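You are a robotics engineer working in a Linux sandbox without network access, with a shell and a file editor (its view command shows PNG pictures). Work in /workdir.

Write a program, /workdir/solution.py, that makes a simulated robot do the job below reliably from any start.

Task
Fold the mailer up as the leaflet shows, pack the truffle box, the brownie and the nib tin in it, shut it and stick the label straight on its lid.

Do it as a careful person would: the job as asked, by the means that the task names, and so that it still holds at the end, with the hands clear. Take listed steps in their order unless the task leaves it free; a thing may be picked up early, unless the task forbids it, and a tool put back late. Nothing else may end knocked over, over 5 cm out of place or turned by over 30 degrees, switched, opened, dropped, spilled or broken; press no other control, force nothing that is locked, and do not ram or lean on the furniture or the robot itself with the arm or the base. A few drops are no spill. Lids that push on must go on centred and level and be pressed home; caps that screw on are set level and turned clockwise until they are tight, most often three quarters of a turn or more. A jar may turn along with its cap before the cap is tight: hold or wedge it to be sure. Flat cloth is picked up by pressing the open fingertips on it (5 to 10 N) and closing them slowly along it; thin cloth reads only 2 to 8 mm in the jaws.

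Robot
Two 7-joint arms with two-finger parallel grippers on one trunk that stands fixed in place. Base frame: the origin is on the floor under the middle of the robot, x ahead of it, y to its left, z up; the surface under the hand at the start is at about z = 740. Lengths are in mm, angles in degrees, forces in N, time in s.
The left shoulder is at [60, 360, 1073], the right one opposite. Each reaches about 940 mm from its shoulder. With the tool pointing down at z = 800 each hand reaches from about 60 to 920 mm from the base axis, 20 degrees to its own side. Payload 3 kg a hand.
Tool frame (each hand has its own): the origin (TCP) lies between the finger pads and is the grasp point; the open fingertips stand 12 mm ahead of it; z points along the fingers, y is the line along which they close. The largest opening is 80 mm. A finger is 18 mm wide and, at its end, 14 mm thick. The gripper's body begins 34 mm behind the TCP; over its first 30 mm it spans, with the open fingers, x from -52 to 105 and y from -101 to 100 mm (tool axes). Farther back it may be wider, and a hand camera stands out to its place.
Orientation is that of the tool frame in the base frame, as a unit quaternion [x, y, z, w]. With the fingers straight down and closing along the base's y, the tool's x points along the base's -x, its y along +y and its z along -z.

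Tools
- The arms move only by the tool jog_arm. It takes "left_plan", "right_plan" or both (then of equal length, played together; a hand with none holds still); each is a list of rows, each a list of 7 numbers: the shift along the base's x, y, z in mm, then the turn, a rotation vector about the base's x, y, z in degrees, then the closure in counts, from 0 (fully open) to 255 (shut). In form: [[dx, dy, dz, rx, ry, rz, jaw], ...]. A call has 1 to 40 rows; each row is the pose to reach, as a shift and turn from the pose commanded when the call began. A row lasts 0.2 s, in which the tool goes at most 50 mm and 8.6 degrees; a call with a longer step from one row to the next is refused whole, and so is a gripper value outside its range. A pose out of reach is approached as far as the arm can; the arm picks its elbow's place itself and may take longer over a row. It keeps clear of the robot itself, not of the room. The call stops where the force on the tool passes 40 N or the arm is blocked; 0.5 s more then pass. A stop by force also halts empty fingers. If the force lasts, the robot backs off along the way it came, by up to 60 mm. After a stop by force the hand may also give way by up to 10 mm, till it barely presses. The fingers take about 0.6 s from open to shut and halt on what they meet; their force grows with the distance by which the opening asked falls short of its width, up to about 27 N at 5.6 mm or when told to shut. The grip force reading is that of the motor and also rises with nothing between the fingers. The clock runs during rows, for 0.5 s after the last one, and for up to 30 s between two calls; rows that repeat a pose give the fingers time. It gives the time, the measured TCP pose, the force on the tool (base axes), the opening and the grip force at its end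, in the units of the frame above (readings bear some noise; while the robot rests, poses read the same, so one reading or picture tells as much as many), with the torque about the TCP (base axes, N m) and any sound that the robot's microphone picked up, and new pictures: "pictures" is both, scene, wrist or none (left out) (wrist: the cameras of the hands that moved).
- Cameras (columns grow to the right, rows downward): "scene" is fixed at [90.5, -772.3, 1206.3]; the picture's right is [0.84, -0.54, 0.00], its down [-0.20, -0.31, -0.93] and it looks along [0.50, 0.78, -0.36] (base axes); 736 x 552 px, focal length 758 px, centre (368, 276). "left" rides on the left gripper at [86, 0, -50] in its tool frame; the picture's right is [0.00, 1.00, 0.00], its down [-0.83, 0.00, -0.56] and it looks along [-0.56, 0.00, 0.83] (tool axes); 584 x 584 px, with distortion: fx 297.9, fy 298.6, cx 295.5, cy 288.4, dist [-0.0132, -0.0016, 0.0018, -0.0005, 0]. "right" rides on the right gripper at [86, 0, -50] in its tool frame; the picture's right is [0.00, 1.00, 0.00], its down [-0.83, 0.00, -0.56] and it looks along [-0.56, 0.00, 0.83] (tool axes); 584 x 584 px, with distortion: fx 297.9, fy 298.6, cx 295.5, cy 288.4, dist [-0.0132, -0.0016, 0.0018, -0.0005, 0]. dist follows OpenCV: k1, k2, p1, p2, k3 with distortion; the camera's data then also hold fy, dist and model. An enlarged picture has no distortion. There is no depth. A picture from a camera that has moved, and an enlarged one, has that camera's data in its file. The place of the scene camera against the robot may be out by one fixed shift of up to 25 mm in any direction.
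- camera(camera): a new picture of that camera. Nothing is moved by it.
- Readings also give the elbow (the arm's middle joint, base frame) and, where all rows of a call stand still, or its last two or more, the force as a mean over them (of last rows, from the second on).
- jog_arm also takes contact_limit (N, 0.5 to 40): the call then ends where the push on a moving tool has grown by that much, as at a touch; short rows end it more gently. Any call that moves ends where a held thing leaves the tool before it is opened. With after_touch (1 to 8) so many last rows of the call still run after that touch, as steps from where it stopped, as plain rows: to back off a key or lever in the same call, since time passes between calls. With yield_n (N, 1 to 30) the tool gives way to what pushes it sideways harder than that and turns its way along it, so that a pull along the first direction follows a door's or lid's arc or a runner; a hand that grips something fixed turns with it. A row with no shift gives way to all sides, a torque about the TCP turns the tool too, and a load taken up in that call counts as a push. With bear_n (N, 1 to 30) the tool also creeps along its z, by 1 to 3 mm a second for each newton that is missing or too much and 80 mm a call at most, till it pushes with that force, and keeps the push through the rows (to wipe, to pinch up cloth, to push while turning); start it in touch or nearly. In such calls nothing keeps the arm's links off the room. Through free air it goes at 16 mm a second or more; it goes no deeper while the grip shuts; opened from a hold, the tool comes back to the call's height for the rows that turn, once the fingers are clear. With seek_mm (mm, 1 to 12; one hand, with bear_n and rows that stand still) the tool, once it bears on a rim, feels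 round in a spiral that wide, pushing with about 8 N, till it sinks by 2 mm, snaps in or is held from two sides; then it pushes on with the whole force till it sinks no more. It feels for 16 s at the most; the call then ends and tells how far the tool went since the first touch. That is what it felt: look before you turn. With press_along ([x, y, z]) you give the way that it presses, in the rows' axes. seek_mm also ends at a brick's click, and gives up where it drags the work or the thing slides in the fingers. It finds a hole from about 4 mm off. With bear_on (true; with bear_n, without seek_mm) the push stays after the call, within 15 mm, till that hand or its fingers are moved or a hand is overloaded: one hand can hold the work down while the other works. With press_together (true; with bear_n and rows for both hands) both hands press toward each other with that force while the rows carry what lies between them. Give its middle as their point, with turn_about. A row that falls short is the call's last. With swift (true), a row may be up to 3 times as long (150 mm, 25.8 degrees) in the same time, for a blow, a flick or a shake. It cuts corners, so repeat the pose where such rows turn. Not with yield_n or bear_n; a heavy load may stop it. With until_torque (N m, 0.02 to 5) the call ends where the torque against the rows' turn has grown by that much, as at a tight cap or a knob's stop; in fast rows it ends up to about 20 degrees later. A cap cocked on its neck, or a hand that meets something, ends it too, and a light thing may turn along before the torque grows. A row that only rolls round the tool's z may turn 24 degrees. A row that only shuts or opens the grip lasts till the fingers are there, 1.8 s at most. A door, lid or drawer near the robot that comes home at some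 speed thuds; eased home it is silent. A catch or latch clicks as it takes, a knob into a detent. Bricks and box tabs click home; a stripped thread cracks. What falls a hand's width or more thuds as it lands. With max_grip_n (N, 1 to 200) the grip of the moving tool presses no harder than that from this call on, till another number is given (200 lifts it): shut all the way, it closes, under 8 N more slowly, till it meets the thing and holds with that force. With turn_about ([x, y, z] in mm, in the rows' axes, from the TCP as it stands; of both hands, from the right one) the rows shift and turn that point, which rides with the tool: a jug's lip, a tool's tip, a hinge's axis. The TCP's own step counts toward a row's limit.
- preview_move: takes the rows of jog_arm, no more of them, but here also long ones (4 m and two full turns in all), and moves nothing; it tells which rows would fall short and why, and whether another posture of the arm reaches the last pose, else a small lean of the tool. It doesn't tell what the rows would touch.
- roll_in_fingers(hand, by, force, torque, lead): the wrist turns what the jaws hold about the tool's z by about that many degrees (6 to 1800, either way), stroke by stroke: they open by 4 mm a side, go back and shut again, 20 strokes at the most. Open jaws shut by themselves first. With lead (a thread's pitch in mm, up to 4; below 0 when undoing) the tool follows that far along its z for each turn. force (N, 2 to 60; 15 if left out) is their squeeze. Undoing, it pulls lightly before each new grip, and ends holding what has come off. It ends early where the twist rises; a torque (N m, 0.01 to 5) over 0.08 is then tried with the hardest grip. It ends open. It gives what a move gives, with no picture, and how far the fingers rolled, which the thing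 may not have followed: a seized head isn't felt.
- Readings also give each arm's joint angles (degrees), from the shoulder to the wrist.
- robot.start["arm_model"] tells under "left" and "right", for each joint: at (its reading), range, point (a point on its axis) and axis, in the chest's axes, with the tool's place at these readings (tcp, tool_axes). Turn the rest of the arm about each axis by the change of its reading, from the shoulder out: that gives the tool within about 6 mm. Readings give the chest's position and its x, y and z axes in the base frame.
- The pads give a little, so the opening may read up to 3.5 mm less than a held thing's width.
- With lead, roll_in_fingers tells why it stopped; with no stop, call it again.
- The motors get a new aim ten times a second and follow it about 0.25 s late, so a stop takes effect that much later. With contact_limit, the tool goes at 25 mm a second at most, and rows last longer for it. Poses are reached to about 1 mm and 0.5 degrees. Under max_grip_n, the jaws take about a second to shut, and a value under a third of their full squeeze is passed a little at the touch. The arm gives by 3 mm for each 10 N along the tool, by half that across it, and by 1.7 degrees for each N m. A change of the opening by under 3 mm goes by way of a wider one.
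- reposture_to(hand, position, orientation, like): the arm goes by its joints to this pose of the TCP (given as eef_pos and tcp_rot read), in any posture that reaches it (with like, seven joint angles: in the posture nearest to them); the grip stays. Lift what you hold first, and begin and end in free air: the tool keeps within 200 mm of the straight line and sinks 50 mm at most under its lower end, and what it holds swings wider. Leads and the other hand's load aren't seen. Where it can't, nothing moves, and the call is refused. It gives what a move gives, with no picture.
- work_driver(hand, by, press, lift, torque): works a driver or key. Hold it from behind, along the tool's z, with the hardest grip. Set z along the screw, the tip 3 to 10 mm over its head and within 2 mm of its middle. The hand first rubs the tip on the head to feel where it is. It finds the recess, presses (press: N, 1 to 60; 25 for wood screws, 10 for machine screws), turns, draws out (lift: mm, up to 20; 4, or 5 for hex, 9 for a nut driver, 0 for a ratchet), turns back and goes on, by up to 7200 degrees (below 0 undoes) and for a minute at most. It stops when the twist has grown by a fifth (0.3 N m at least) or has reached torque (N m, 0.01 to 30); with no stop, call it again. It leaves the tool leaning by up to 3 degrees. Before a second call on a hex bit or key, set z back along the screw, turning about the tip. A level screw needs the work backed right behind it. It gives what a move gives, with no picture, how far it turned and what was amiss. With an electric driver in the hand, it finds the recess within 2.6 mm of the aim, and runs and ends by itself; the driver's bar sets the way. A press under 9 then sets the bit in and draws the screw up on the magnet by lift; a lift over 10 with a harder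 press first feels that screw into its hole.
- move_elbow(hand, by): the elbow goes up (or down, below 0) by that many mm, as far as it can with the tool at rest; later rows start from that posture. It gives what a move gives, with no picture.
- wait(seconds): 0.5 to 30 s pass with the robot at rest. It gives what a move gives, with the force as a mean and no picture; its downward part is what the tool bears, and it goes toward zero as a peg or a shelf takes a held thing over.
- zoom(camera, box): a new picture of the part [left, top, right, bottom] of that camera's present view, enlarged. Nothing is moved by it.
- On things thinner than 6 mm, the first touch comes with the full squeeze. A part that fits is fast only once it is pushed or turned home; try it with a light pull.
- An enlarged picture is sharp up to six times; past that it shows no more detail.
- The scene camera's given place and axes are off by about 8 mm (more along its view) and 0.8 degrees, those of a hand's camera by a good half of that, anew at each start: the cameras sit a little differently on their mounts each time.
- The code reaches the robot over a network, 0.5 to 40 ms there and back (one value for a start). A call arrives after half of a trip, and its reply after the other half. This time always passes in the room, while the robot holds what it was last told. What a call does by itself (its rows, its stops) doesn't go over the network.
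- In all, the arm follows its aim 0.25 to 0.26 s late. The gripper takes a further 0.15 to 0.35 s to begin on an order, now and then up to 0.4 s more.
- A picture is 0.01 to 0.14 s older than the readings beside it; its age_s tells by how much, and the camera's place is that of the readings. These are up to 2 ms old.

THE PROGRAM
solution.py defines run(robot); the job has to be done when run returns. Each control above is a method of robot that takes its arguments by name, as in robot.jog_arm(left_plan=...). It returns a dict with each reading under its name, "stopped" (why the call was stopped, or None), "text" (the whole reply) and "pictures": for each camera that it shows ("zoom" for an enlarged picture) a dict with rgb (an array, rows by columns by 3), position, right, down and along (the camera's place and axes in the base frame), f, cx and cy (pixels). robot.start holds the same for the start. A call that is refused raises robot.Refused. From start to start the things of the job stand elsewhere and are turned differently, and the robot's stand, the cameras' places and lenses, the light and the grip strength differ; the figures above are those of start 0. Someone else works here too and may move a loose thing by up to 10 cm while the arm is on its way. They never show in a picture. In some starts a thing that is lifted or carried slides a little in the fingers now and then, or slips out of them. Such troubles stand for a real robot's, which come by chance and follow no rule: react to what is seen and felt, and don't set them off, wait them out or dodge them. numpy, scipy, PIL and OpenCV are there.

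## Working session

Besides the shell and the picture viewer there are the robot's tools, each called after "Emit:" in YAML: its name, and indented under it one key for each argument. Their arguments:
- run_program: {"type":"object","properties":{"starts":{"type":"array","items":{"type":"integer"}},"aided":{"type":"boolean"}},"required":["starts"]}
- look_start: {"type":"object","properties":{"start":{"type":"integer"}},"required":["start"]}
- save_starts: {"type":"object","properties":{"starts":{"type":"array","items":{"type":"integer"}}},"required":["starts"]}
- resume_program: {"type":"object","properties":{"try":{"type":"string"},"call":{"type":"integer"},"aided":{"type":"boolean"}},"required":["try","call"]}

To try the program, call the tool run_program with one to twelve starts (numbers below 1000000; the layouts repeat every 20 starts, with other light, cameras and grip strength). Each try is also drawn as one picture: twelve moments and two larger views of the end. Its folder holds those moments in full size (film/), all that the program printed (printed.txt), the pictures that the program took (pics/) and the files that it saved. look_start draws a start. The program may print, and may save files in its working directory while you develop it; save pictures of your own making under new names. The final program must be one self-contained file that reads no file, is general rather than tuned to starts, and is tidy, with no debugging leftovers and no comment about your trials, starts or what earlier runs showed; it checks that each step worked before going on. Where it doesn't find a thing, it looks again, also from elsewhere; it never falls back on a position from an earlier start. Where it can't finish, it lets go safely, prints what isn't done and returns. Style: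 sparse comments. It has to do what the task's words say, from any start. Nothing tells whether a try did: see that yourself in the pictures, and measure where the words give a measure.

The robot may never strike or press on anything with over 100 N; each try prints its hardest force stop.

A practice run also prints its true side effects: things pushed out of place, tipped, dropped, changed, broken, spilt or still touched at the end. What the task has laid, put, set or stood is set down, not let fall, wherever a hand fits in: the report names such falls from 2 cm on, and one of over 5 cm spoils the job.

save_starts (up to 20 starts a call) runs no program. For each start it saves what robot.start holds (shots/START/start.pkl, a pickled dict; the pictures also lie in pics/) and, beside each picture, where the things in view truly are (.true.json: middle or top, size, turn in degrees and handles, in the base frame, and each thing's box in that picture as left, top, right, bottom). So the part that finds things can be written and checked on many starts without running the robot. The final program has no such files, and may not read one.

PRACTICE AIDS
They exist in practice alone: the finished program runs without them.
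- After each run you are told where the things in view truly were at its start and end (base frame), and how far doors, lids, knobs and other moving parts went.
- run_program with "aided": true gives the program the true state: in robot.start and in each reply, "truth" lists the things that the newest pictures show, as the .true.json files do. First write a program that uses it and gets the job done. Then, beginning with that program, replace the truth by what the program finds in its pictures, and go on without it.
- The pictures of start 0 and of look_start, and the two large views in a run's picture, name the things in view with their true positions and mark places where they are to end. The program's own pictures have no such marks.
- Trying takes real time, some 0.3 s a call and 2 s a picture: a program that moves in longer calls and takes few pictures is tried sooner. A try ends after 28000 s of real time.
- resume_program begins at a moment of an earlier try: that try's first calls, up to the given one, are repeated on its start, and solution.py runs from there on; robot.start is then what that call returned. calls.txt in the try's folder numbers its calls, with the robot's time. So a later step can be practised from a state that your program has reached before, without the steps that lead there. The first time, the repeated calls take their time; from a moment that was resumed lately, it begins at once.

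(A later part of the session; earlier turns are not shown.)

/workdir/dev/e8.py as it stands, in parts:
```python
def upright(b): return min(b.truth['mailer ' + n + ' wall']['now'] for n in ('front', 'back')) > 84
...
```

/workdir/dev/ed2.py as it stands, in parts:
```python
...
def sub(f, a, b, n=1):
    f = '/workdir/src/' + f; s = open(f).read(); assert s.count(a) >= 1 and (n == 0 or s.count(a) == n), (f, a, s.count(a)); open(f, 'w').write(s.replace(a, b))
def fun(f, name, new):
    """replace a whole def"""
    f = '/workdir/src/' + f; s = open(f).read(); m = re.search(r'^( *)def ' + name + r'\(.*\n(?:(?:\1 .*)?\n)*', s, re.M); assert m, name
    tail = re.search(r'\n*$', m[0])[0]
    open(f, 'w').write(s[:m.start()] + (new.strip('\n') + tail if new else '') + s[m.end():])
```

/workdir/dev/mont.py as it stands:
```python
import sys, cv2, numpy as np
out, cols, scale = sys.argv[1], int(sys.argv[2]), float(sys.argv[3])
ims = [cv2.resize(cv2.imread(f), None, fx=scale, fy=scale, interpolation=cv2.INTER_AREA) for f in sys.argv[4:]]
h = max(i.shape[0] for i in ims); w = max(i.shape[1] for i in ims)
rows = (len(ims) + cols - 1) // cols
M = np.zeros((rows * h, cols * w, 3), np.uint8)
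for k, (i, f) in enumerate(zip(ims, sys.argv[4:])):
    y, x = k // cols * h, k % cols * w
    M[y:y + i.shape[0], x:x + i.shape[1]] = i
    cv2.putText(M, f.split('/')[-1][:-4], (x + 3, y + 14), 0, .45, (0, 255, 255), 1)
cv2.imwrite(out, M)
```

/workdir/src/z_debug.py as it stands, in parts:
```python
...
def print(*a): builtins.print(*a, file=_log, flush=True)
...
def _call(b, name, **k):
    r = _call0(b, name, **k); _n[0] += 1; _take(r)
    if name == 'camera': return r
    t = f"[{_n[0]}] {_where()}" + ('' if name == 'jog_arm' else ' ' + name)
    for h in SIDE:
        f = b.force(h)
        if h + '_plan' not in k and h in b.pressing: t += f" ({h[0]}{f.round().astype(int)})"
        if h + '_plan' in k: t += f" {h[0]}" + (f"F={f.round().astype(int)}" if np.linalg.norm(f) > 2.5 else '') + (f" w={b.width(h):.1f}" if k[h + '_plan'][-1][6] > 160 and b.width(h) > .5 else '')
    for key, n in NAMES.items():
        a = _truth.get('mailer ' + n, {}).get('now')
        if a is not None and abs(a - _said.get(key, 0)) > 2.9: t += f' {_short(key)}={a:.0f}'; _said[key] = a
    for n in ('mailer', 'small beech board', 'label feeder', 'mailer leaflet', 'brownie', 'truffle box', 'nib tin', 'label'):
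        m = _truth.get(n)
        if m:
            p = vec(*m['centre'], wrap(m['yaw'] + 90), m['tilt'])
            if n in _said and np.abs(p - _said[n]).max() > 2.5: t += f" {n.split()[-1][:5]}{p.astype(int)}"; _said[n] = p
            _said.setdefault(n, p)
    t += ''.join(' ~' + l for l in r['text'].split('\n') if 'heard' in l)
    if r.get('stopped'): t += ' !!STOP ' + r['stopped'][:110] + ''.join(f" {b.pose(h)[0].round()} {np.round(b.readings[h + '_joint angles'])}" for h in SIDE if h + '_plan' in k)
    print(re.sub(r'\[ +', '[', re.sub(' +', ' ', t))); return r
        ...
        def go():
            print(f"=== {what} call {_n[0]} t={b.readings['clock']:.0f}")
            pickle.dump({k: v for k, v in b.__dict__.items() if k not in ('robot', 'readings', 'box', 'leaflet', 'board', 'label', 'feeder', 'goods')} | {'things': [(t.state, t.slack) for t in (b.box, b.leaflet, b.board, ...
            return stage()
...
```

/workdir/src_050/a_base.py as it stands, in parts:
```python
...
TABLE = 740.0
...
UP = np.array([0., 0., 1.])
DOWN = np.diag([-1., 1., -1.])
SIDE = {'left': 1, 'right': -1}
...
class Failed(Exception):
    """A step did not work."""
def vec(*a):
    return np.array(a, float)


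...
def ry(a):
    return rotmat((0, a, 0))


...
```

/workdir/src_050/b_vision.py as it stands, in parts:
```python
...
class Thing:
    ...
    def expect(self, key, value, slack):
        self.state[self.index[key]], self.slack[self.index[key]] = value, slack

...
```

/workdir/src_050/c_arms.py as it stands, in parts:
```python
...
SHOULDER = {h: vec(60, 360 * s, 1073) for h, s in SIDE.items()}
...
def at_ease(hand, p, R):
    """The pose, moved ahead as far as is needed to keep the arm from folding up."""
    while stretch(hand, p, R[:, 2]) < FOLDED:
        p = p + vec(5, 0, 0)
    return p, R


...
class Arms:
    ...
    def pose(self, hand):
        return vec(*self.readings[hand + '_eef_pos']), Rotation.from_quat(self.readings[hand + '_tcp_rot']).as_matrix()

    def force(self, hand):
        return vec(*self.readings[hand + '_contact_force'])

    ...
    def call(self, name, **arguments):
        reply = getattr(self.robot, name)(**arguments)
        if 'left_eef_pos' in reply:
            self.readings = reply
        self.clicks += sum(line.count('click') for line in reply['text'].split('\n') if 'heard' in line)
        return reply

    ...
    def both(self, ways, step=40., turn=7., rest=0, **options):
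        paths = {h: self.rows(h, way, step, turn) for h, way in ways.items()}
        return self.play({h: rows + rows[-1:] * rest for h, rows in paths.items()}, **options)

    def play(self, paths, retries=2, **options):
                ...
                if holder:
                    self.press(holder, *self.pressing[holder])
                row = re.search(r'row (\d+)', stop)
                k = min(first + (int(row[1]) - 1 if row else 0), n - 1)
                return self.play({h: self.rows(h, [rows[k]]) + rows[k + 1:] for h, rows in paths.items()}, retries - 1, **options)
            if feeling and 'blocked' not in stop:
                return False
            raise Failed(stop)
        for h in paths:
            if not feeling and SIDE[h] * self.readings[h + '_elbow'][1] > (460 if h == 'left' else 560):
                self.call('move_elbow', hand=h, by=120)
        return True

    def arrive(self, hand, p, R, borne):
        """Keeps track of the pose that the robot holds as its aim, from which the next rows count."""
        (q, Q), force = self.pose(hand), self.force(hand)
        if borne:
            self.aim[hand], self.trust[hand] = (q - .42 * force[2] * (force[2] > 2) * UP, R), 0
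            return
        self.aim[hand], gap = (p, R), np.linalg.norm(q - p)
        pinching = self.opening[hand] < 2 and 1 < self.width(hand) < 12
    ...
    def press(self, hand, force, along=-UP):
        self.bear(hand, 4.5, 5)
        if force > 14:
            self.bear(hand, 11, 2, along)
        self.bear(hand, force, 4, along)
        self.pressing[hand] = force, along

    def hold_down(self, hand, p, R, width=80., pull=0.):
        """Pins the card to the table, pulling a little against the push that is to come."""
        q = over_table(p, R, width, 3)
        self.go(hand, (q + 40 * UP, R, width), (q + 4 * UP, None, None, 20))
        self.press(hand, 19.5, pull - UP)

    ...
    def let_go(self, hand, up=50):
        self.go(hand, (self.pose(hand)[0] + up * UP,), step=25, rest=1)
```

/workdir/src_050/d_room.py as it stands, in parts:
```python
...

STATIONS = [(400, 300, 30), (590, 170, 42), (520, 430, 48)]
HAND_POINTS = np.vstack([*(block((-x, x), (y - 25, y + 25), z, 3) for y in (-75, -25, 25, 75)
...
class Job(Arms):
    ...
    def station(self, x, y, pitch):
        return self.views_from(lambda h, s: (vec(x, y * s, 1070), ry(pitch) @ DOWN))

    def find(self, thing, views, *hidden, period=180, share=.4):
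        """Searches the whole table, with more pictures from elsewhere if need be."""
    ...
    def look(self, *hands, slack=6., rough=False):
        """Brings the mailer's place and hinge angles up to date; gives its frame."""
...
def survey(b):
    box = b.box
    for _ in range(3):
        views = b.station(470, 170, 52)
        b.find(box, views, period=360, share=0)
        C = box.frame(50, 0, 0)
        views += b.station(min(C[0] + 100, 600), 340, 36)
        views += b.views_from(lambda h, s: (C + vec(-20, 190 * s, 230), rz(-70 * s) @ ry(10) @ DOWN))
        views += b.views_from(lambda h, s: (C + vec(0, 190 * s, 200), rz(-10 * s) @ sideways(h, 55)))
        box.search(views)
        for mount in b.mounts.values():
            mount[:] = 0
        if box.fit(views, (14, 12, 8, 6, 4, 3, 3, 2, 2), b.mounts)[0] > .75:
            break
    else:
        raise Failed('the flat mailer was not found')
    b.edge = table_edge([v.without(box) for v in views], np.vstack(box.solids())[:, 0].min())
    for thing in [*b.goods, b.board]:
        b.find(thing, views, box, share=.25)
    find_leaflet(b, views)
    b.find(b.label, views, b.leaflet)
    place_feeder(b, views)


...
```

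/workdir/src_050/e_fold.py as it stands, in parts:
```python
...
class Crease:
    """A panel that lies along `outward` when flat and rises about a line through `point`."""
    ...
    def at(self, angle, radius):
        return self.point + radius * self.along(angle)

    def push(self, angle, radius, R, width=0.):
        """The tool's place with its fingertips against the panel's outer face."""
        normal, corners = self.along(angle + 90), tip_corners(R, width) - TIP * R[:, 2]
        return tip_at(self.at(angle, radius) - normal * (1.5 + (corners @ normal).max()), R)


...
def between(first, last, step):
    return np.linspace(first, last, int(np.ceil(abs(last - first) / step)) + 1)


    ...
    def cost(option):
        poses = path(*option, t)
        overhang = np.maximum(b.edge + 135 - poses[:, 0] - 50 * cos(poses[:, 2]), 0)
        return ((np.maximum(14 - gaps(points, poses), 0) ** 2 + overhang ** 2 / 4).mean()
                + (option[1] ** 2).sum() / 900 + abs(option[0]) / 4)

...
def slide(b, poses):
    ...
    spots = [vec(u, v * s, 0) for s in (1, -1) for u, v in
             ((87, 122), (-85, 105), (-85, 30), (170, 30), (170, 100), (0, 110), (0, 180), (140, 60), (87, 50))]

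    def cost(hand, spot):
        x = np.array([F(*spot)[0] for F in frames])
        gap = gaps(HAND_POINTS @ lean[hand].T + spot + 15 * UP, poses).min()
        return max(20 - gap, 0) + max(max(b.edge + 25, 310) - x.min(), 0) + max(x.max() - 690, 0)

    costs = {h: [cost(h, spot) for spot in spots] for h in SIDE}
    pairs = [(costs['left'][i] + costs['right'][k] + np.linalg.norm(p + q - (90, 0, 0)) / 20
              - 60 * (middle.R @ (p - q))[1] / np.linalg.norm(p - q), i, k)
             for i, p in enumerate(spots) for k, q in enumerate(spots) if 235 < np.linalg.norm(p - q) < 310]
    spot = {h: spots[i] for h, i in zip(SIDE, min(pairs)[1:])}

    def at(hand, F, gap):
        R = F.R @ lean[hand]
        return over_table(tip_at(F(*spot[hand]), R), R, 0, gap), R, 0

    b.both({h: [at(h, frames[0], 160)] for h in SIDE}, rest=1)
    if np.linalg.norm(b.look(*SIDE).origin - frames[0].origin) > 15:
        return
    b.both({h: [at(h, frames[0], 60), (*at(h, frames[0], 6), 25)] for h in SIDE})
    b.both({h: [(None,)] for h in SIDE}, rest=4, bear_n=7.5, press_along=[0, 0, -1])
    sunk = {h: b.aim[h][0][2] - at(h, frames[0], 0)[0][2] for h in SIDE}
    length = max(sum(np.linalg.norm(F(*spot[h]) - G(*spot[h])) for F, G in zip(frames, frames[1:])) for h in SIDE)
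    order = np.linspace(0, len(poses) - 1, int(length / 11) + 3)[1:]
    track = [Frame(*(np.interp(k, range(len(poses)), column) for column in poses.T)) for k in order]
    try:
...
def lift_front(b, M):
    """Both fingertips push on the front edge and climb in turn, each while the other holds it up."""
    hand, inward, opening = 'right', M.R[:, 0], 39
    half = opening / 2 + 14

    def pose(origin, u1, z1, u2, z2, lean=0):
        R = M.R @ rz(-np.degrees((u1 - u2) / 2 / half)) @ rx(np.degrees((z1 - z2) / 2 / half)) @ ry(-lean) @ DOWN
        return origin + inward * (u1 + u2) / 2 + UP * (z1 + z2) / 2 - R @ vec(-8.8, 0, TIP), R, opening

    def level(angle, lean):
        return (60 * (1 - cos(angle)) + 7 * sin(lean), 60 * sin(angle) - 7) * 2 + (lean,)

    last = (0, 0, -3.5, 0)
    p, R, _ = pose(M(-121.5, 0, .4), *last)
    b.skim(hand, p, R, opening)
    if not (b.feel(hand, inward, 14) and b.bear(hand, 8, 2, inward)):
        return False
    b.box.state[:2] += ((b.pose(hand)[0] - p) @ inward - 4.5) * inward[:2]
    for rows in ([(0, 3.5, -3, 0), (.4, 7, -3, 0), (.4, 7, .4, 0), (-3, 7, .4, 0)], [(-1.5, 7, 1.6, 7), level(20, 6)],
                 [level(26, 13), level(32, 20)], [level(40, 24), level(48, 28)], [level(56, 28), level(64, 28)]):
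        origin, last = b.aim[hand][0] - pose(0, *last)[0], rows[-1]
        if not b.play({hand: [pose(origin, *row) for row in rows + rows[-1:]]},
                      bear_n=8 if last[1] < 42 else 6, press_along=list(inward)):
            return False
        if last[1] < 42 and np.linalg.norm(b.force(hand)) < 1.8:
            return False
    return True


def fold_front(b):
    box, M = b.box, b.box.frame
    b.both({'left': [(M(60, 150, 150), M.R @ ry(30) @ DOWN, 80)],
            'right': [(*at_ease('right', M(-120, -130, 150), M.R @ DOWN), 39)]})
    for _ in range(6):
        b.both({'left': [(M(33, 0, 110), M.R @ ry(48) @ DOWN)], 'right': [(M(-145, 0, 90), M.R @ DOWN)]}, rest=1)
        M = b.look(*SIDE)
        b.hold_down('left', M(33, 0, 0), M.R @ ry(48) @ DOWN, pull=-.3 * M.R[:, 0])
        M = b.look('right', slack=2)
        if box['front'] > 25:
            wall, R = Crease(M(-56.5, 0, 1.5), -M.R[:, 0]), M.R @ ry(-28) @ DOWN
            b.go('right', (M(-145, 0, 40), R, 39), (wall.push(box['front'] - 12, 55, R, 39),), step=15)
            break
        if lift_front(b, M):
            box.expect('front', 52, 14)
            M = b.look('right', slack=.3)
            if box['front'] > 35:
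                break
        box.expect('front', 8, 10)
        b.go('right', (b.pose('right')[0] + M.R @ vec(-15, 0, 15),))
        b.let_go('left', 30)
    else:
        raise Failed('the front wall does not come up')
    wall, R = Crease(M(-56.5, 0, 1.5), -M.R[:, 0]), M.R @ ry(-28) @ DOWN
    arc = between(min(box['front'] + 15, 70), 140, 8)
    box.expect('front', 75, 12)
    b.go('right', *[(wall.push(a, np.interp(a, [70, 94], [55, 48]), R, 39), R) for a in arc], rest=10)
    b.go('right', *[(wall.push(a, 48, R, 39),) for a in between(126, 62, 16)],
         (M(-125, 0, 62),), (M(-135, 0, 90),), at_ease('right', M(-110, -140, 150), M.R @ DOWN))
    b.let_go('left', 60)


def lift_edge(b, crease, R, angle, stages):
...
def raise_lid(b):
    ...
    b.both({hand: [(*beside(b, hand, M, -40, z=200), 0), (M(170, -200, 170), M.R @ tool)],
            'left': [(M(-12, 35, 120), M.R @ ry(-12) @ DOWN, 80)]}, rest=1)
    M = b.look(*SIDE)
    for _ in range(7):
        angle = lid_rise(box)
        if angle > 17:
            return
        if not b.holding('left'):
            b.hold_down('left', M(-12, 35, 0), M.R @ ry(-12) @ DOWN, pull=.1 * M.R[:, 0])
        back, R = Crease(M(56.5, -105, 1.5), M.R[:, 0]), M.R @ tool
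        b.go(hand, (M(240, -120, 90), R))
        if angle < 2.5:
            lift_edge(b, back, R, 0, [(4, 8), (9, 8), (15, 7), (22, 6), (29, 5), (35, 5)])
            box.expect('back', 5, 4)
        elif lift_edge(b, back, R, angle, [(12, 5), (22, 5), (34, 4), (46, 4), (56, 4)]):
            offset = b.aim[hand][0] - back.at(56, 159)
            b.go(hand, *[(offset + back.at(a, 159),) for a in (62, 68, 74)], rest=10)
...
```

```bash
cd /workdir/dev; python3 - <<'E'
from ed2 import *
sub('e_fold.py', """    costs = {h: [cost(h, spot) for spot in spots] for h in SIDE}
    pairs = [(costs['left'][i] + costs['right'][k] + np.linalg.norm(p + q - (90, 0, 0)) / 20
              - 60 * (middle.R @ (p - q))[1] / np.linalg.norm(p - q), i, k)
             for i, p in enumerate(spots) for k, q in enumerate(spots) if 235 < np.linalg.norm(p - q) < 310]
""", """    def crowding(span):
        across = [(F.R @ span)[1] for F in (middle, frames[0], frames[-1])]
        return 3 * np.maximum(vec(215, 185, 185) - across, 0).sum() - 60 * across[0] / np.linalg.norm(span)

    costs = {h: [cost(h, spot) for spot in spots] for h in SIDE}
    pairs = [(costs['left'][i] + costs['right'][k] + np.linalg.norm(p + q - (90, 0, 0)) / 20 + crowding(p - q), i, k)
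             for i, p in enumerate(spots) for k, q in enumerate(spots) if 235 < np.linalg.norm(p - q) < 330]
""")
sub('e_fold.py', """    b.both({h: [at(h, frames[0], 160)] for h in SIDE}, rest=1)
    if np.linalg.norm(b.look(*SIDE).origin""", """    start = {h: at(h, frames[0], 160) for h in SIDE}
    b.both({h: [((b.aim[h][0] + start[h][0]) / 2 + vec(0, 40 * s, 0), middle.R @ lean[h], 0), start[h]]
            for h, s in SIDE.items()}, rest=1)
    if np.linalg.norm(b.look(*SIDE).origin""")
sub('c_arms.py', """    def hold_down(self, hand, p, R, width=80., pull=0.):""", """    def hold_down(self, hand, p, R, width=80., pull=0.):""")
sub('c_arms.py', "self.press(hand, 19.5, pull - UP)", "self.press(hand, 19.5 + 2 * np.linalg.norm(pull), pull - UP)")
sub('e_fold.py', "pull=-.3 * M.R[:, 0]", "pull=-.7 * M.R[:, 0]")
sub('e_fold.py', "pull=.1 * M.R[:, 0]", "pull=.27 * M.R[:, 0]")
sub('d_room.py', "b.station(min(C[0] + 100, 600), 340, 36)", "b.station(min(C[0] + 130, 600), 340, 29)")
sub('d_room.py', "STATIONS = [(400, 300, 30), (590, 170, 42), (520, 430, 48)]", "STATIONS = [(600, 260, 22), (420, 320, 34), (590, 170, 42), (520, 430, 42)]")
sub('d_room.py', "b.find(thing, views, box, share=.25)", "b.find(thing, views, box, share=.15)")
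sub('c_arms.py', """        for h in paths:
            if not feeling and SIDE[h] * self.readings[h + '_elbow'][1] > (460 if h == 'left' else 560):
                self.call('move_elbow', hand=h, by=120)
        return True
""", """        for h in paths:
            if not feeling and self.slouching(h):
                self.call('move_elbow', hand=h, by=120)
        return True

    def slouching(self, hand):
        \"\"\"Whether the elbow hangs out towards the room, or in towards the trunk.\"\"\"
        (p, R), elbow = self.pose(hand), vec(*self.readings[hand + '_elbow'])
        outward = SIDE[hand] * np.cross(UP, p - 207 * R[:, 2] - SHOULDER[hand])
        inward = (SHOULDER[hand] - elbow) @ outward / np.linalg.norm(outward)
        return SIDE[hand] * elbow[1] > (460 if hand == 'left' else 560) or inward > 70 and p[2] > TABLE + 80
""")
sub('z_debug.py', "    if name == 'camera': return r\n", "    if name == 'camera': return r\n    if name == 'move_elbow': print('   elbow', k['hand'], np.round(b.readings[k['hand'] + '_joint angles']), np.round(b.readings[k['hand'] + '_elbow']))\n")
fun('e_fold.py', 'fold_front', '''
def fold_front(b):
    box, M = b.box, b.box.frame
    holder, pusher = ry(48) @ DOWN, ry(-28) @ DOWN
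    b.both({'left': [(M(60, 150, 150), M.R @ ry(30) @ DOWN, 80)],
            'right': [(*at_ease('right', M(-120, -130, 150), M.R @ DOWN), 39)]})
    for _ in range(8):
        b.both({'left': [(M(33, 0, 110), M.R @ holder)], 'right': [(M(-145, 0, 90), M.R @ DOWN)]}, rest=1)
        M = b.look(*SIDE)
        if box['front'] > 62:
            return b.go('right', at_ease('right', M(-110, -140, 150), M.R @ DOWN))
        b.hold_down('left', M(33, 0, 0), M.R @ holder, pull=-.7 * M.R[:, 0])
        angle = box['front']
        if angle > 22:
            b.go('right', (M(-145, 0, 30), M.R @ pusher), step=15)
            push_front(b, M, M.R @ pusher, angle - 14)
        elif lift_front(b, M):
            push_front(b, b.box.frame, M.R @ pusher, 66)
        else:
            box.expect('front', 14, 10)
            b.go('right', (b.pose('right')[0] + M.R @ vec(-15, 0, 15),))
        b.let_go('left', 30)
    raise Failed('the front wall does not come up')


def push_front(b, M, R, start):
    """Takes the wall far past upright, so that it springs back to about upright."""
    wall = Crease(M(-56.5, 0, 1.5), -M.R[:, 0])
    b.box.expect('front', 52, 16)
    b.go('right', *[(wall.push(a, np.interp(a, [70, 94], [55, 48]), R, 39), R) for a in between(start, 140, 8)], rest=10)
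    b.go('right', *[(wall.push(a, 48, R, 39),) for a in between(126, 62, 16)], (M(-125, 0, 62),))
''')
sub('e_fold.py', """        if last[1] < 42 and np.linalg.norm(b.force(hand)) < 1.8:""", """        if np.linalg.norm(b.force(hand)) < 1.6:""")
E
grep -n "M = b.look('right', slack=2)" ../src/e_fold.py; sed -n '/=== raise the lid call 79/,/=== fold the back/p' ../runs/050_start152/log.txt | cut -c1-130
```

```text
=== raise the lid call 79 t=106
[80] raise_lid+4 l r
 fit mailer raise_lid+6 0.81/324 [412. -14. 8.] err[0.8 -1.1 0.3] Fro=77/77
[83] raise_lid+12 l
[84] raise_lid+12 lF=[0 1 4]
[85] raise_lid+12 lF=[-1 4 10]
[86] raise_lid+12 l !!STOP stopped in row 2 (left hand): the force on the tool passed its limit at 40 N (the readings are from aft
[87] raise_lid+14 r
[88] lift_edge+7 r
[89] lift_edge+7 r
[90] lift_edge+7 r
[91] lift_edge+8 r
[92] lift_edge+8 r
[93] lift_edge+8 r
[94] lift_edge+8 r
[95] lift_edge+8 r
[96] lift_edge+8 r
[97] raise_lid+25 r
 fit mailer raise_lid+28 0.92/130 [413. -17. 8.] err[1.2 -3.6 0.3] !!ERR
[99] raise_lid+12 l
[100] raise_lid+12 lF=[0 2 6]
[101] raise_lid+12 lF=[-1 3 10]
[102] raise_lid+12 lF=[-5 5 21]
[103] raise_lid+14 r
[104] lift_edge+7 r
[105] lift_edge+7 r
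[106] lift_edge+8 r
[107] lift_edge+8 r
[108] lift_edge+8 rF=[5 -1 0]
[109] lift_edge+8 rF=[6 0 0]
[110] lift_edge+14 rF=[8 0 0]
[111] lift_edge+14 rF=[7 -2 0] Bac=6 Lid=6 rWin=4
[112] lift_edge+14 rF=[7 -1 2] Bac=10 Lid=9
[113] lift_edge+14 rF=[4 -2 0] Bac=14 Lid=12 rWin=9
[114] lift_edge+14 rF=[4 -1 0] Bac=20
[115] lift_edge+14 rF=[6 0 2] Bac=26
[116] raise_lid+25 r Bac=5
 fit mailer raise_lid+28 0.90/127 [414. -18. 8.] err[1.7 -3.2 -0.4] Lid=-0/14 rWin=-0/11
[118] raise_lid+14 r Lid=-1 rWin=-0
[119] lift_edge+7 r
[120] lift_edge+7 r
[121] lift_edge+7 r
[122] lift_edge+8 rF=[4 1 2]
[123] lift_edge+8 rF=[4 2 0]
[124] lift_edge+14 rF=[5 0 1] Bac=11 Lid=2
[125] lift_edge+14 rF=[5 0 1] Bac=18 Lid=6 rWin=4
[126] lift_edge+14 rF=[3 -1 -1] Bac=28 Lid=11
[127] lift_edge+14 rF=[3 0 1] Bac=39
[128] lift_edge+14 rF=[3 -1 3] Bac=49
[129] raise_lid+20 r Bac=69
[130] raise_lid+21 rF=[2 -2 2] Bac=42 Lid=3 rWin=1
[131] raise_lid+25 r Bac=30
 fit mailer raise_lid+28 0.87/113 [413. -19. 7.] err[1. -3.6 0.4] !!ERR Bac=31/30
=== fold the back wall call 132 t=172
```

```bash
cd /workdir; sed -n '/=== fold the right side/,/END/p' runs/050_start140/log.txt | grep -vE '^\[[0-9]+\] [a-z_]+\+[0-9]+ [lr]( [lr])?$' | sed 's/fit mailer//; s/^\[//; s/  */ /g' | cut -c1-135
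```

```text
=== fold the right side call 225 t=336
 place [458 72 0] edge 230 card 95 hand (24, 6) reach 286 491
 take_hold+7 0.82/417 [468. -101. 0.] err[-1.8 -1.4 0.2]
229] take_hold+10 l w=3.0
 take_hold+15 0.96/126 [469. -99. 0.] err[-0.5 0.6 0.2]
232] carry+6 l w=3.0 r maile[458 74 742 0 0]
233] take_hold+17 lF=[0 0 3] w=3.0
234] take_hold+17 lF=[-3 0 12] w=3.0
 take_hold+18 0.93/119 [458. 75. 0.] err[-0.2 0.9 0.2]
238] squeeze_flap+7 r rfEar=150
239] squeeze_flap+8 r w=4.5 rfEar=172
240] squeeze_flap+10 r rfEar=141
241] squeeze_flap+11 r rfEar=92
243] squeeze_flap+7 r Bac=88 rbEar=145
244] squeeze_flap+8 rF=[1 -3 1] w=5.9 rbEar=172 rWin=6
245] squeeze_flap+10 r rbEar=143
246] squeeze_flap+11 r rbEar=96
247] fold_ears+14 r rWin=2
 raise_flap+15 0.86/120 [458. 75. -0.] err[-0.3 1.4 -0.5] rbEar=90/96
251] raise_flap+17 l w=3.0 maile[457 80 762 0 9]
253] raise_flap+20 l w=3.0 r rOut=12 rTop=7 rInn=6 maile[458 78 746 0 0]
254] raise_flap+21 lF=[-1 1 4] w=3.0 maile[458 78 742 0 0]
255] raise_flap+21 lF=[-3 2 13] w=3.0
256] raise_flap+23 r rOut=76
257] raise_flap+24 r rTop=1 rInn=1
 raise_flap+27 0.93/146 [457. 79. -0.] err[-1.6 1.2 -0.4] rbEar=90/96 rOut=35/76
259] roll_wall+7 r rOut=34
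260] roll_wall+8 r rOut=83 rTop=10 rInn=8
261] roll_wall+9 rF=[-2 -1 2] rOut=90 rTop=73 rInn=15
262] roll_wall+10 r rTop=98 rInn=40
263] seat_tabs+7 rF=[-1 -4 7] w=9.0 rbEar=90 rTop=70 rInn=110
264] seat_tabs+9 rF=[0 -2 7] w=9.6 rTop=82 rInn=98 ~heard: click, click
265] seat_tabs+11 rF=[-6 -8 23] w=10.1 rTop=89 rInn=91
266] seat_tabs+15 r w=15.3
267] seat_tabs+17 rF=[-9 -5 23] w=15.3
268] seat_tabs+22 r w=19.4
 place [458 48 0] edge 230 card 117 hand (26, 6) reach 369 480 shun 10
269] carry+6 l w=3.0 r w=19.4 maile[458 50 744 0 1]
270] release+1 l maile[458 50 741 0 0]
=== pack the brownie call 271 t=423
 fit brownie spot_thing+8 0.96/46 [686. 290. 73.] err[-1.1 0.2 0.1]
277] pack+13 l w=30.0
278] pack+17 l w=30.0 brown[433 76 854 -180 0]
279] pack+17 l w=30.0 brown[431 49 853 -180 0]
 pack+19 0.85/178 [457. 50. 0.] err[-0.8 0.4 0.2]
 fit brownie pack+25 0.80/25 [430. 47. 1.] err[-0.9 -2.4 1.1] z1.2 tilt2/0
283] pack+28 l w=30.0 brown[460 51 760 -179 0]
284] pack+29 l brown[460 51 752 -179 0]
=== pack the truffle box call 286 t=456
 fit truffle box spot_thing+8 1.00/46 [607. 321. 70.] err[-0.6 1.8 -0. ]
292] pack+13 l w=39.6
293] pack+17 l w=39.6 box[429 96 848 1 0]
 pack+19 0.81/200 [457. 50. 0.] err[-0.6 0.5 0. ]
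 fit truffle box pack+25 0.93/40 [430. 96. 0.] err[0.8 0.2 -0.6] z-2.0 tilt-0/0
297] pack+28 l w=39.6 box[460 96 764 0 0]
298] pack+29 l maile[458 54 741 0 0] box[460 99 761 0 0]
=== pack the nib tin call 300 t=482
 fit nib tin spot_thing+8 0.58/24 [763. 262. 30.] err[-1.9 0.1 0. ]
306] pack+13 l w=44.8
307] pack+17 l w=44.8 tin[432 5 851 160 0]
 pack+19 0.88/156 [456. 54. 0.] err[-1.6 -0.4 0.1]
 fit nib tin pack+25 0.89/19 [434. 5. 0.] err[1.8 -0. 0. ] z-1.3 tilt1/0
311] pack+28 l w=44.8 maile[457 51 741 0 0] box[460 96 761 0 0] tin[458 8 762 160 0]
312] pack+29 l maile[457 48 741 1 0] brown[459 47 752 -179 0] box[460 93 761 1 0] tin[458 7 754 160 0]
=== shut the mailer call 314 t=507
 shut+3 0.94/431 [456. 48. 1.] err[-0.6 0.2 -0.5]
319] hold_rim+5 rF=[0 0 3]
320] hold_rim+5 rF=[-3 0 12]
321] hold_rim+5 rF=[-5 -1 20]
322] squeeze_flap+6 l rTop=93 rInn=88
323] squeeze_flap+7 l lWin=136
324] squeeze_flap+8 lF=[3 2 0] w=3.9 lWin=172
325] squeeze_flap+10 l lWin=132
326] squeeze_flap+11 l lWin=94
328] hold_rim+5 lF=[0 0 6]
329] hold_rim+5 lF=[-2 -1 9]
330] hold_rim+5 lF=[-5 -1 20]
 fold_tuck+9 0.90/177 [456. 49. -0.] err[-0.5 1.3 -1.3]
335] fold_tuck+12 r w=2.7
336] fold_tuck+16 rF=[-2 -1 6] w=2.7 Lid=-2 Tuc=110
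337] fold_tuck+17 wait
338] fold_tuck+18 r w=2.8 Lid=7 Tuc=59
339] fold_tuck+19 r w=21.9 Lid=2
340] fold_tuck+20 r w=21.9
 fold_tuck+21 0.97/164 [457. 49. 1.] err[-1.1 0.9 0.1] Tuc=64/59
342] shut+13 r w=21.9
344] squeeze_flap+7 rF=[-2 -2 -1] rWin=137
345] squeeze_flap+8 rF=[2 -1 2] w=4.1 rWin=172
346] squeeze_flap+10 r rWin=133
347] squeeze_flap+11 r rWin=94
350] close_lid+15 r Lid=46
352] close_lid+19 r Lid=50 Tuc=77
353] close_lid+19 rF=[-2 0 3] Tuc=90
354] close_lid+19 rF=[-3 -1 3] Lid=53 Tuc=105
355] close_lid+19 rF=[-3 1 2] Tuc=112
356] close_lid+19 rF=[-3 -2 8]
357] close_lid+19 rF=[1 1 6] Lid=62
358] close_lid+20 r Lid=81 Tuc=98
359] close_lid+21 r Lid=86 Tuc=93
360] close_lid+22 rF=[0 1 2]
361] close_lid+22 rF=[-2 -2 10] Lid=91 Tuc=88
362] close_lid+24 wait
363] close_lid+25 r Bac=91
 shut+20 0.91/583 [455. 49. -0.] err[-1.3 0.9 -0.3] Lid=85/91
=== stick the label on call 367 t=612
 fit label peel_label+6 1.00/54 [543. -389. -28.] err[-0.7 0.4 0.2]
371] peel_label+15 r w=25.8
372] peel_label+16 r w=25.8
373] peel_label+17 rF=[-4 0 17] w=2.8 label[545 -389 819 -28 0]
374] peel_label+18 r label[474 -353 818 -24 41]
375] peel_label+19 r label[456 -342 876 -24 41]
 stick_label+6 0.87/304 [452. 47. -0.] err[-3.8 -0.7 -0. ] !!ERR
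377] stick_label+16 l r label[455 35 834 4 40]
378] stick_label+17 l r label[455 36 823 2 31]
379] stick_label+18 l label[453 34 823 2 46]
380] stick_label+19 lF=[-1 2 7] r label[453 28 816 2 18]
381] stick_label+21 lF=[-2 1 8]
382] stick_label+22 r label[452 27 807 2 11]
383] stick_label+23 r label[452 26 805 2 6]
=== press the label down call 384 t=656
385] smooth_label+2 l w=22.1 r
 smooth_label+3 0.83/601 [456. 48. -0.] err[-0.2 0.1 -0.5] Lid=85/91
 fit label smooth_label+7 0.92/108 [452. 26. 2.] err[-0.1 -1. 0.3] z1.7 tilt-2/4
390] smooth_label+11 l w=22.1
391] smooth_label+12 lF=[-1 1 5] w=22.2 label[452 26 802 2 2]
392] smooth_label+13 l w=22.2
393] smooth_label+11 l w=22.2
394] smooth_label+12 lF=[-2 2 6] w=22.2
395] smooth_label+13 l w=21.8
396] smooth_label+11 l w=21.8
397] smooth_label+12 lF=[-2 2 6] w=22.2
398] smooth_label+13 l w=22.2
399] smooth_label+11 l w=22.2
400] smooth_label+12 lF=[-2 1 5] w=22.1
401] smooth_label+13 l w=22.3
402] smooth_label+14 l w=22.3
Done.
END t=679 bro[ 2 -1 12]0 tru[ 3 45 21]0 nib[ 0 -40 14]-21 lab[ -4 -22 62]2 Lid=91 Tuc=88 lInn=90 rInn=87
```

```bash
cd /workdir; ls runs/050_start140/o3[6-9]* | tr '\n' ' '; python3 dev/mont.py /tmp/m.png 3 0.8 runs/050_start140/o36[4-7]* runs/050_start140/o376* runs/050_start140/o38[89]* | tail -1
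```

```text
runs/050_start140/o366_l_mai.jpg runs/050_start140/o367_r_mai.jpg runs/050_start140/o370_r_lab.jpg runs/050_start140/o376_l_mai.jpg runs/050_start140/o386_l_mai.jpg runs/050_start140/o387_r_mai.jpg runs/050_start140/o388_l_lab.jpg runs/050_start140/o389_r_lab.jpg 
```

View /tmp/m.png

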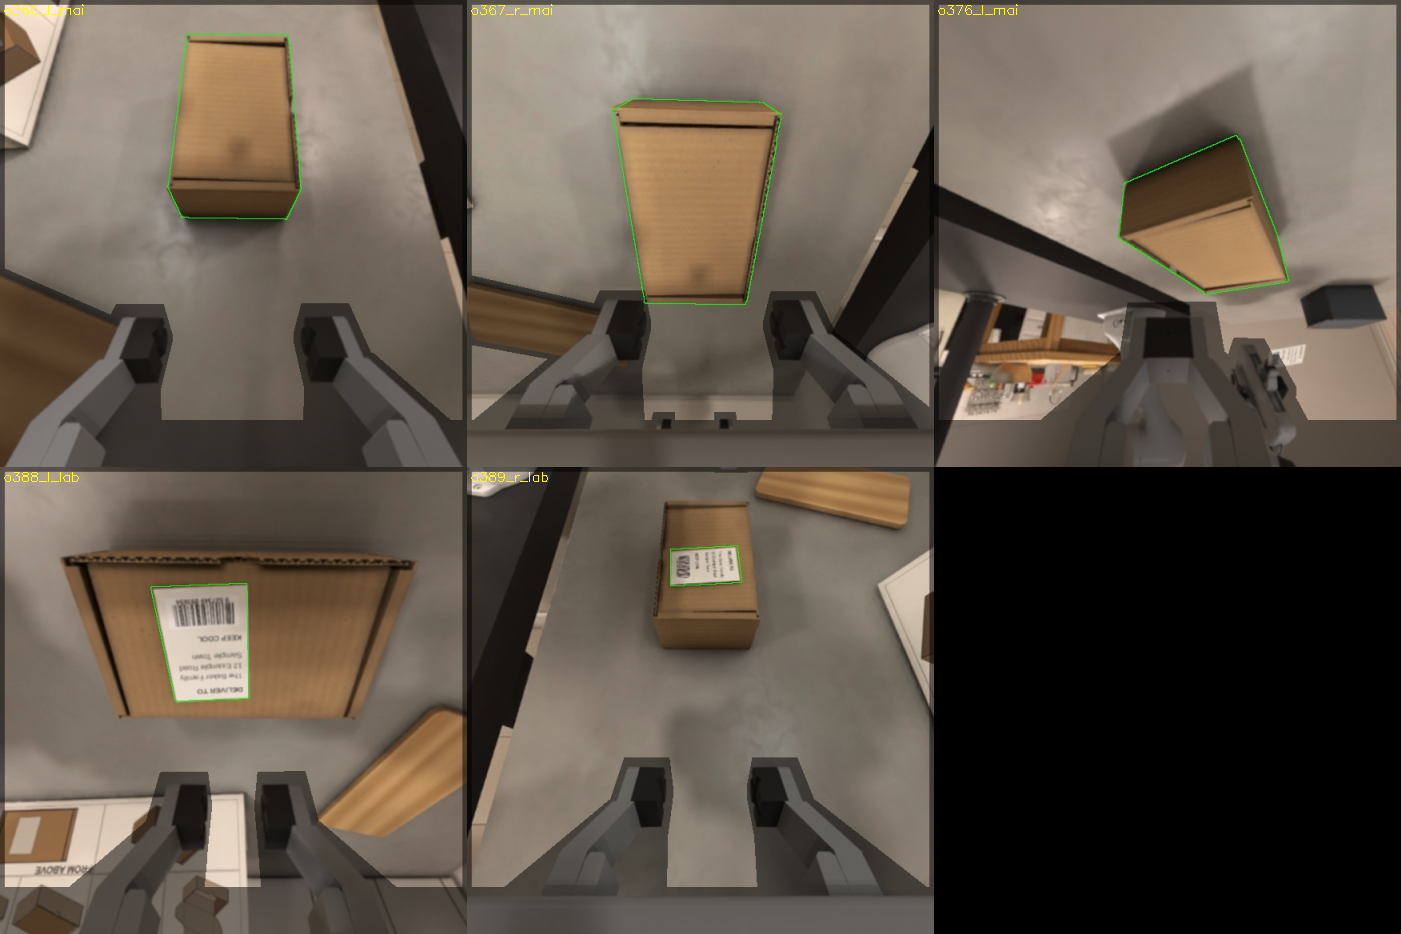

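```bash
cd /workdir; grep -nE -B2 -A3 'board\[|feede\[|leafl\[' runs/047_start133/log.txt | cut -c1-170 | head -24; echo; grep -nE 'maile\[' runs/047_start132/log.txt | cut -c1-150 | head; for s in 119 120 124 129; do echo $s; grep -E 'maile\[|board\[|brown\[' runs/047_start$s/log.txt | grep -vE 'slide\+3[0-9]|carry|lift_front' | cut -c1-120 | head -5; done
```

```text
20:[18] slide+32 lF=[-3 2 7] rF=[2 3 7] maile[412 -13 741 7 0]
27:[27] slide+32 lF=[-2 2 10] rF=[3 -1 12] maile[405 -14 742 2 0]
44:[45] lift_front+21 rF=[-6 0 -2] Fro=11 maile[409 -14 742 2 0]
59:[61] lift_front+21 rF=[-6 -1 -2] Fro=14 maile[413 -15 742 3 1]
60:[62] lift_front+21 r Fro=4 maile[426 -20 741 7 0]
77:[80] fold_front+25 rF=[-2 0 3] Fro=134 maile[432 -19 741 7 0] !!STOP stopped in row 11 (left hand): the force on the tool passed its limit at 40 N 
185:[187] take_hold+5 l r maile[431 -30 741 6 0]
187:[190] take_hold+10 l maile[511 -55 741 -3 0]
203:[203] carry+6 l w=2.7 r maile[426 -204 742 -5 0]
230:[229] clear_hands+8 l w=16.8 Lid=16 maile[429 -203 741 -6 0]
119
[168] clear_hands+8 l w=16.8 Fro=76 maile[483 41 741 -2 0]
120
124
129
```

```bash
cd /workdir; sed -n 183,204p runs/047_start132/log.txt | cut -c1-200; echo; grep -E 'board|brown|tin\[|box\[' runs/047_start133/log.txt | cut -c1-200 | head
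```

```text
=== fold the right ears call 186 t=278
   place [ 425. -204.   -5.] edge 281 gaps [36, 141, 137, 78, 26] [84]
[187] take_hold+5 l r maile[431 -30 741 6 0]
 fit mailer take_hold+7 0.74/404 [432. -31. 6.] err[1.1 -1.5 -0.1]
[190] take_hold+10 l maile[511 -55 741 -3 0]
Trouble while trying to fold the right ears: the front wall was missed
[191] clear_hands+7 l w=13.9
[192] clear_hands+8 l w=13.9
[193] clear_hands+9 l w=13.9 Lid=20
[194] clear_hands+7 r
[195] clear_hands+8 r
[196] clear_hands+9 r
=== fold the right ears call 196 t=293
   place [ 425. -204.   -5.] edge 281 gaps [35, 141, 137, 78, 26] [84]
[197] take_hold+5 l r
 fit mailer take_hold+7 0.05/373 [424. -32. 7.] err[-87.5 23.4 9.5] !!ERR
 fit mailer take_hold+7 0.91/390 [511. -57. -3.] err[-0. -1.8 -0.5]
[200] take_hold+10 l w=2.7 Fro=90 Bac=83
[201] take_hold+14 r
 fit mailer take_hold+15 0.68/134 [513. -57. -4.] err[1.3 -1.6 0.4]
[203] carry+6 l w=2.7 r maile[426 -204 742 -5 0]
[204] take_hold+17 lF=[-1 -1 3] w=2.7

 fit brownie find+5 0.52/119 [592. 329. -7.] err[-1.8 -1.3 0.6]
 fit board find+5 0.80/441 [593. 329. 79.] err[-1.2 -0.7 0.4]
[205] carry+6 l w=2.9 r maile[424 97 742 5 0] brown[597 352 761 165 0] box[571 273 770 162 0] tin[621 431 763 -108 0]
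Not done: fold the left side, fold the right side, pack the brownie, pack the truffle box, pack the nib tin, shut the mailer, stick the label on, press the label down.
```

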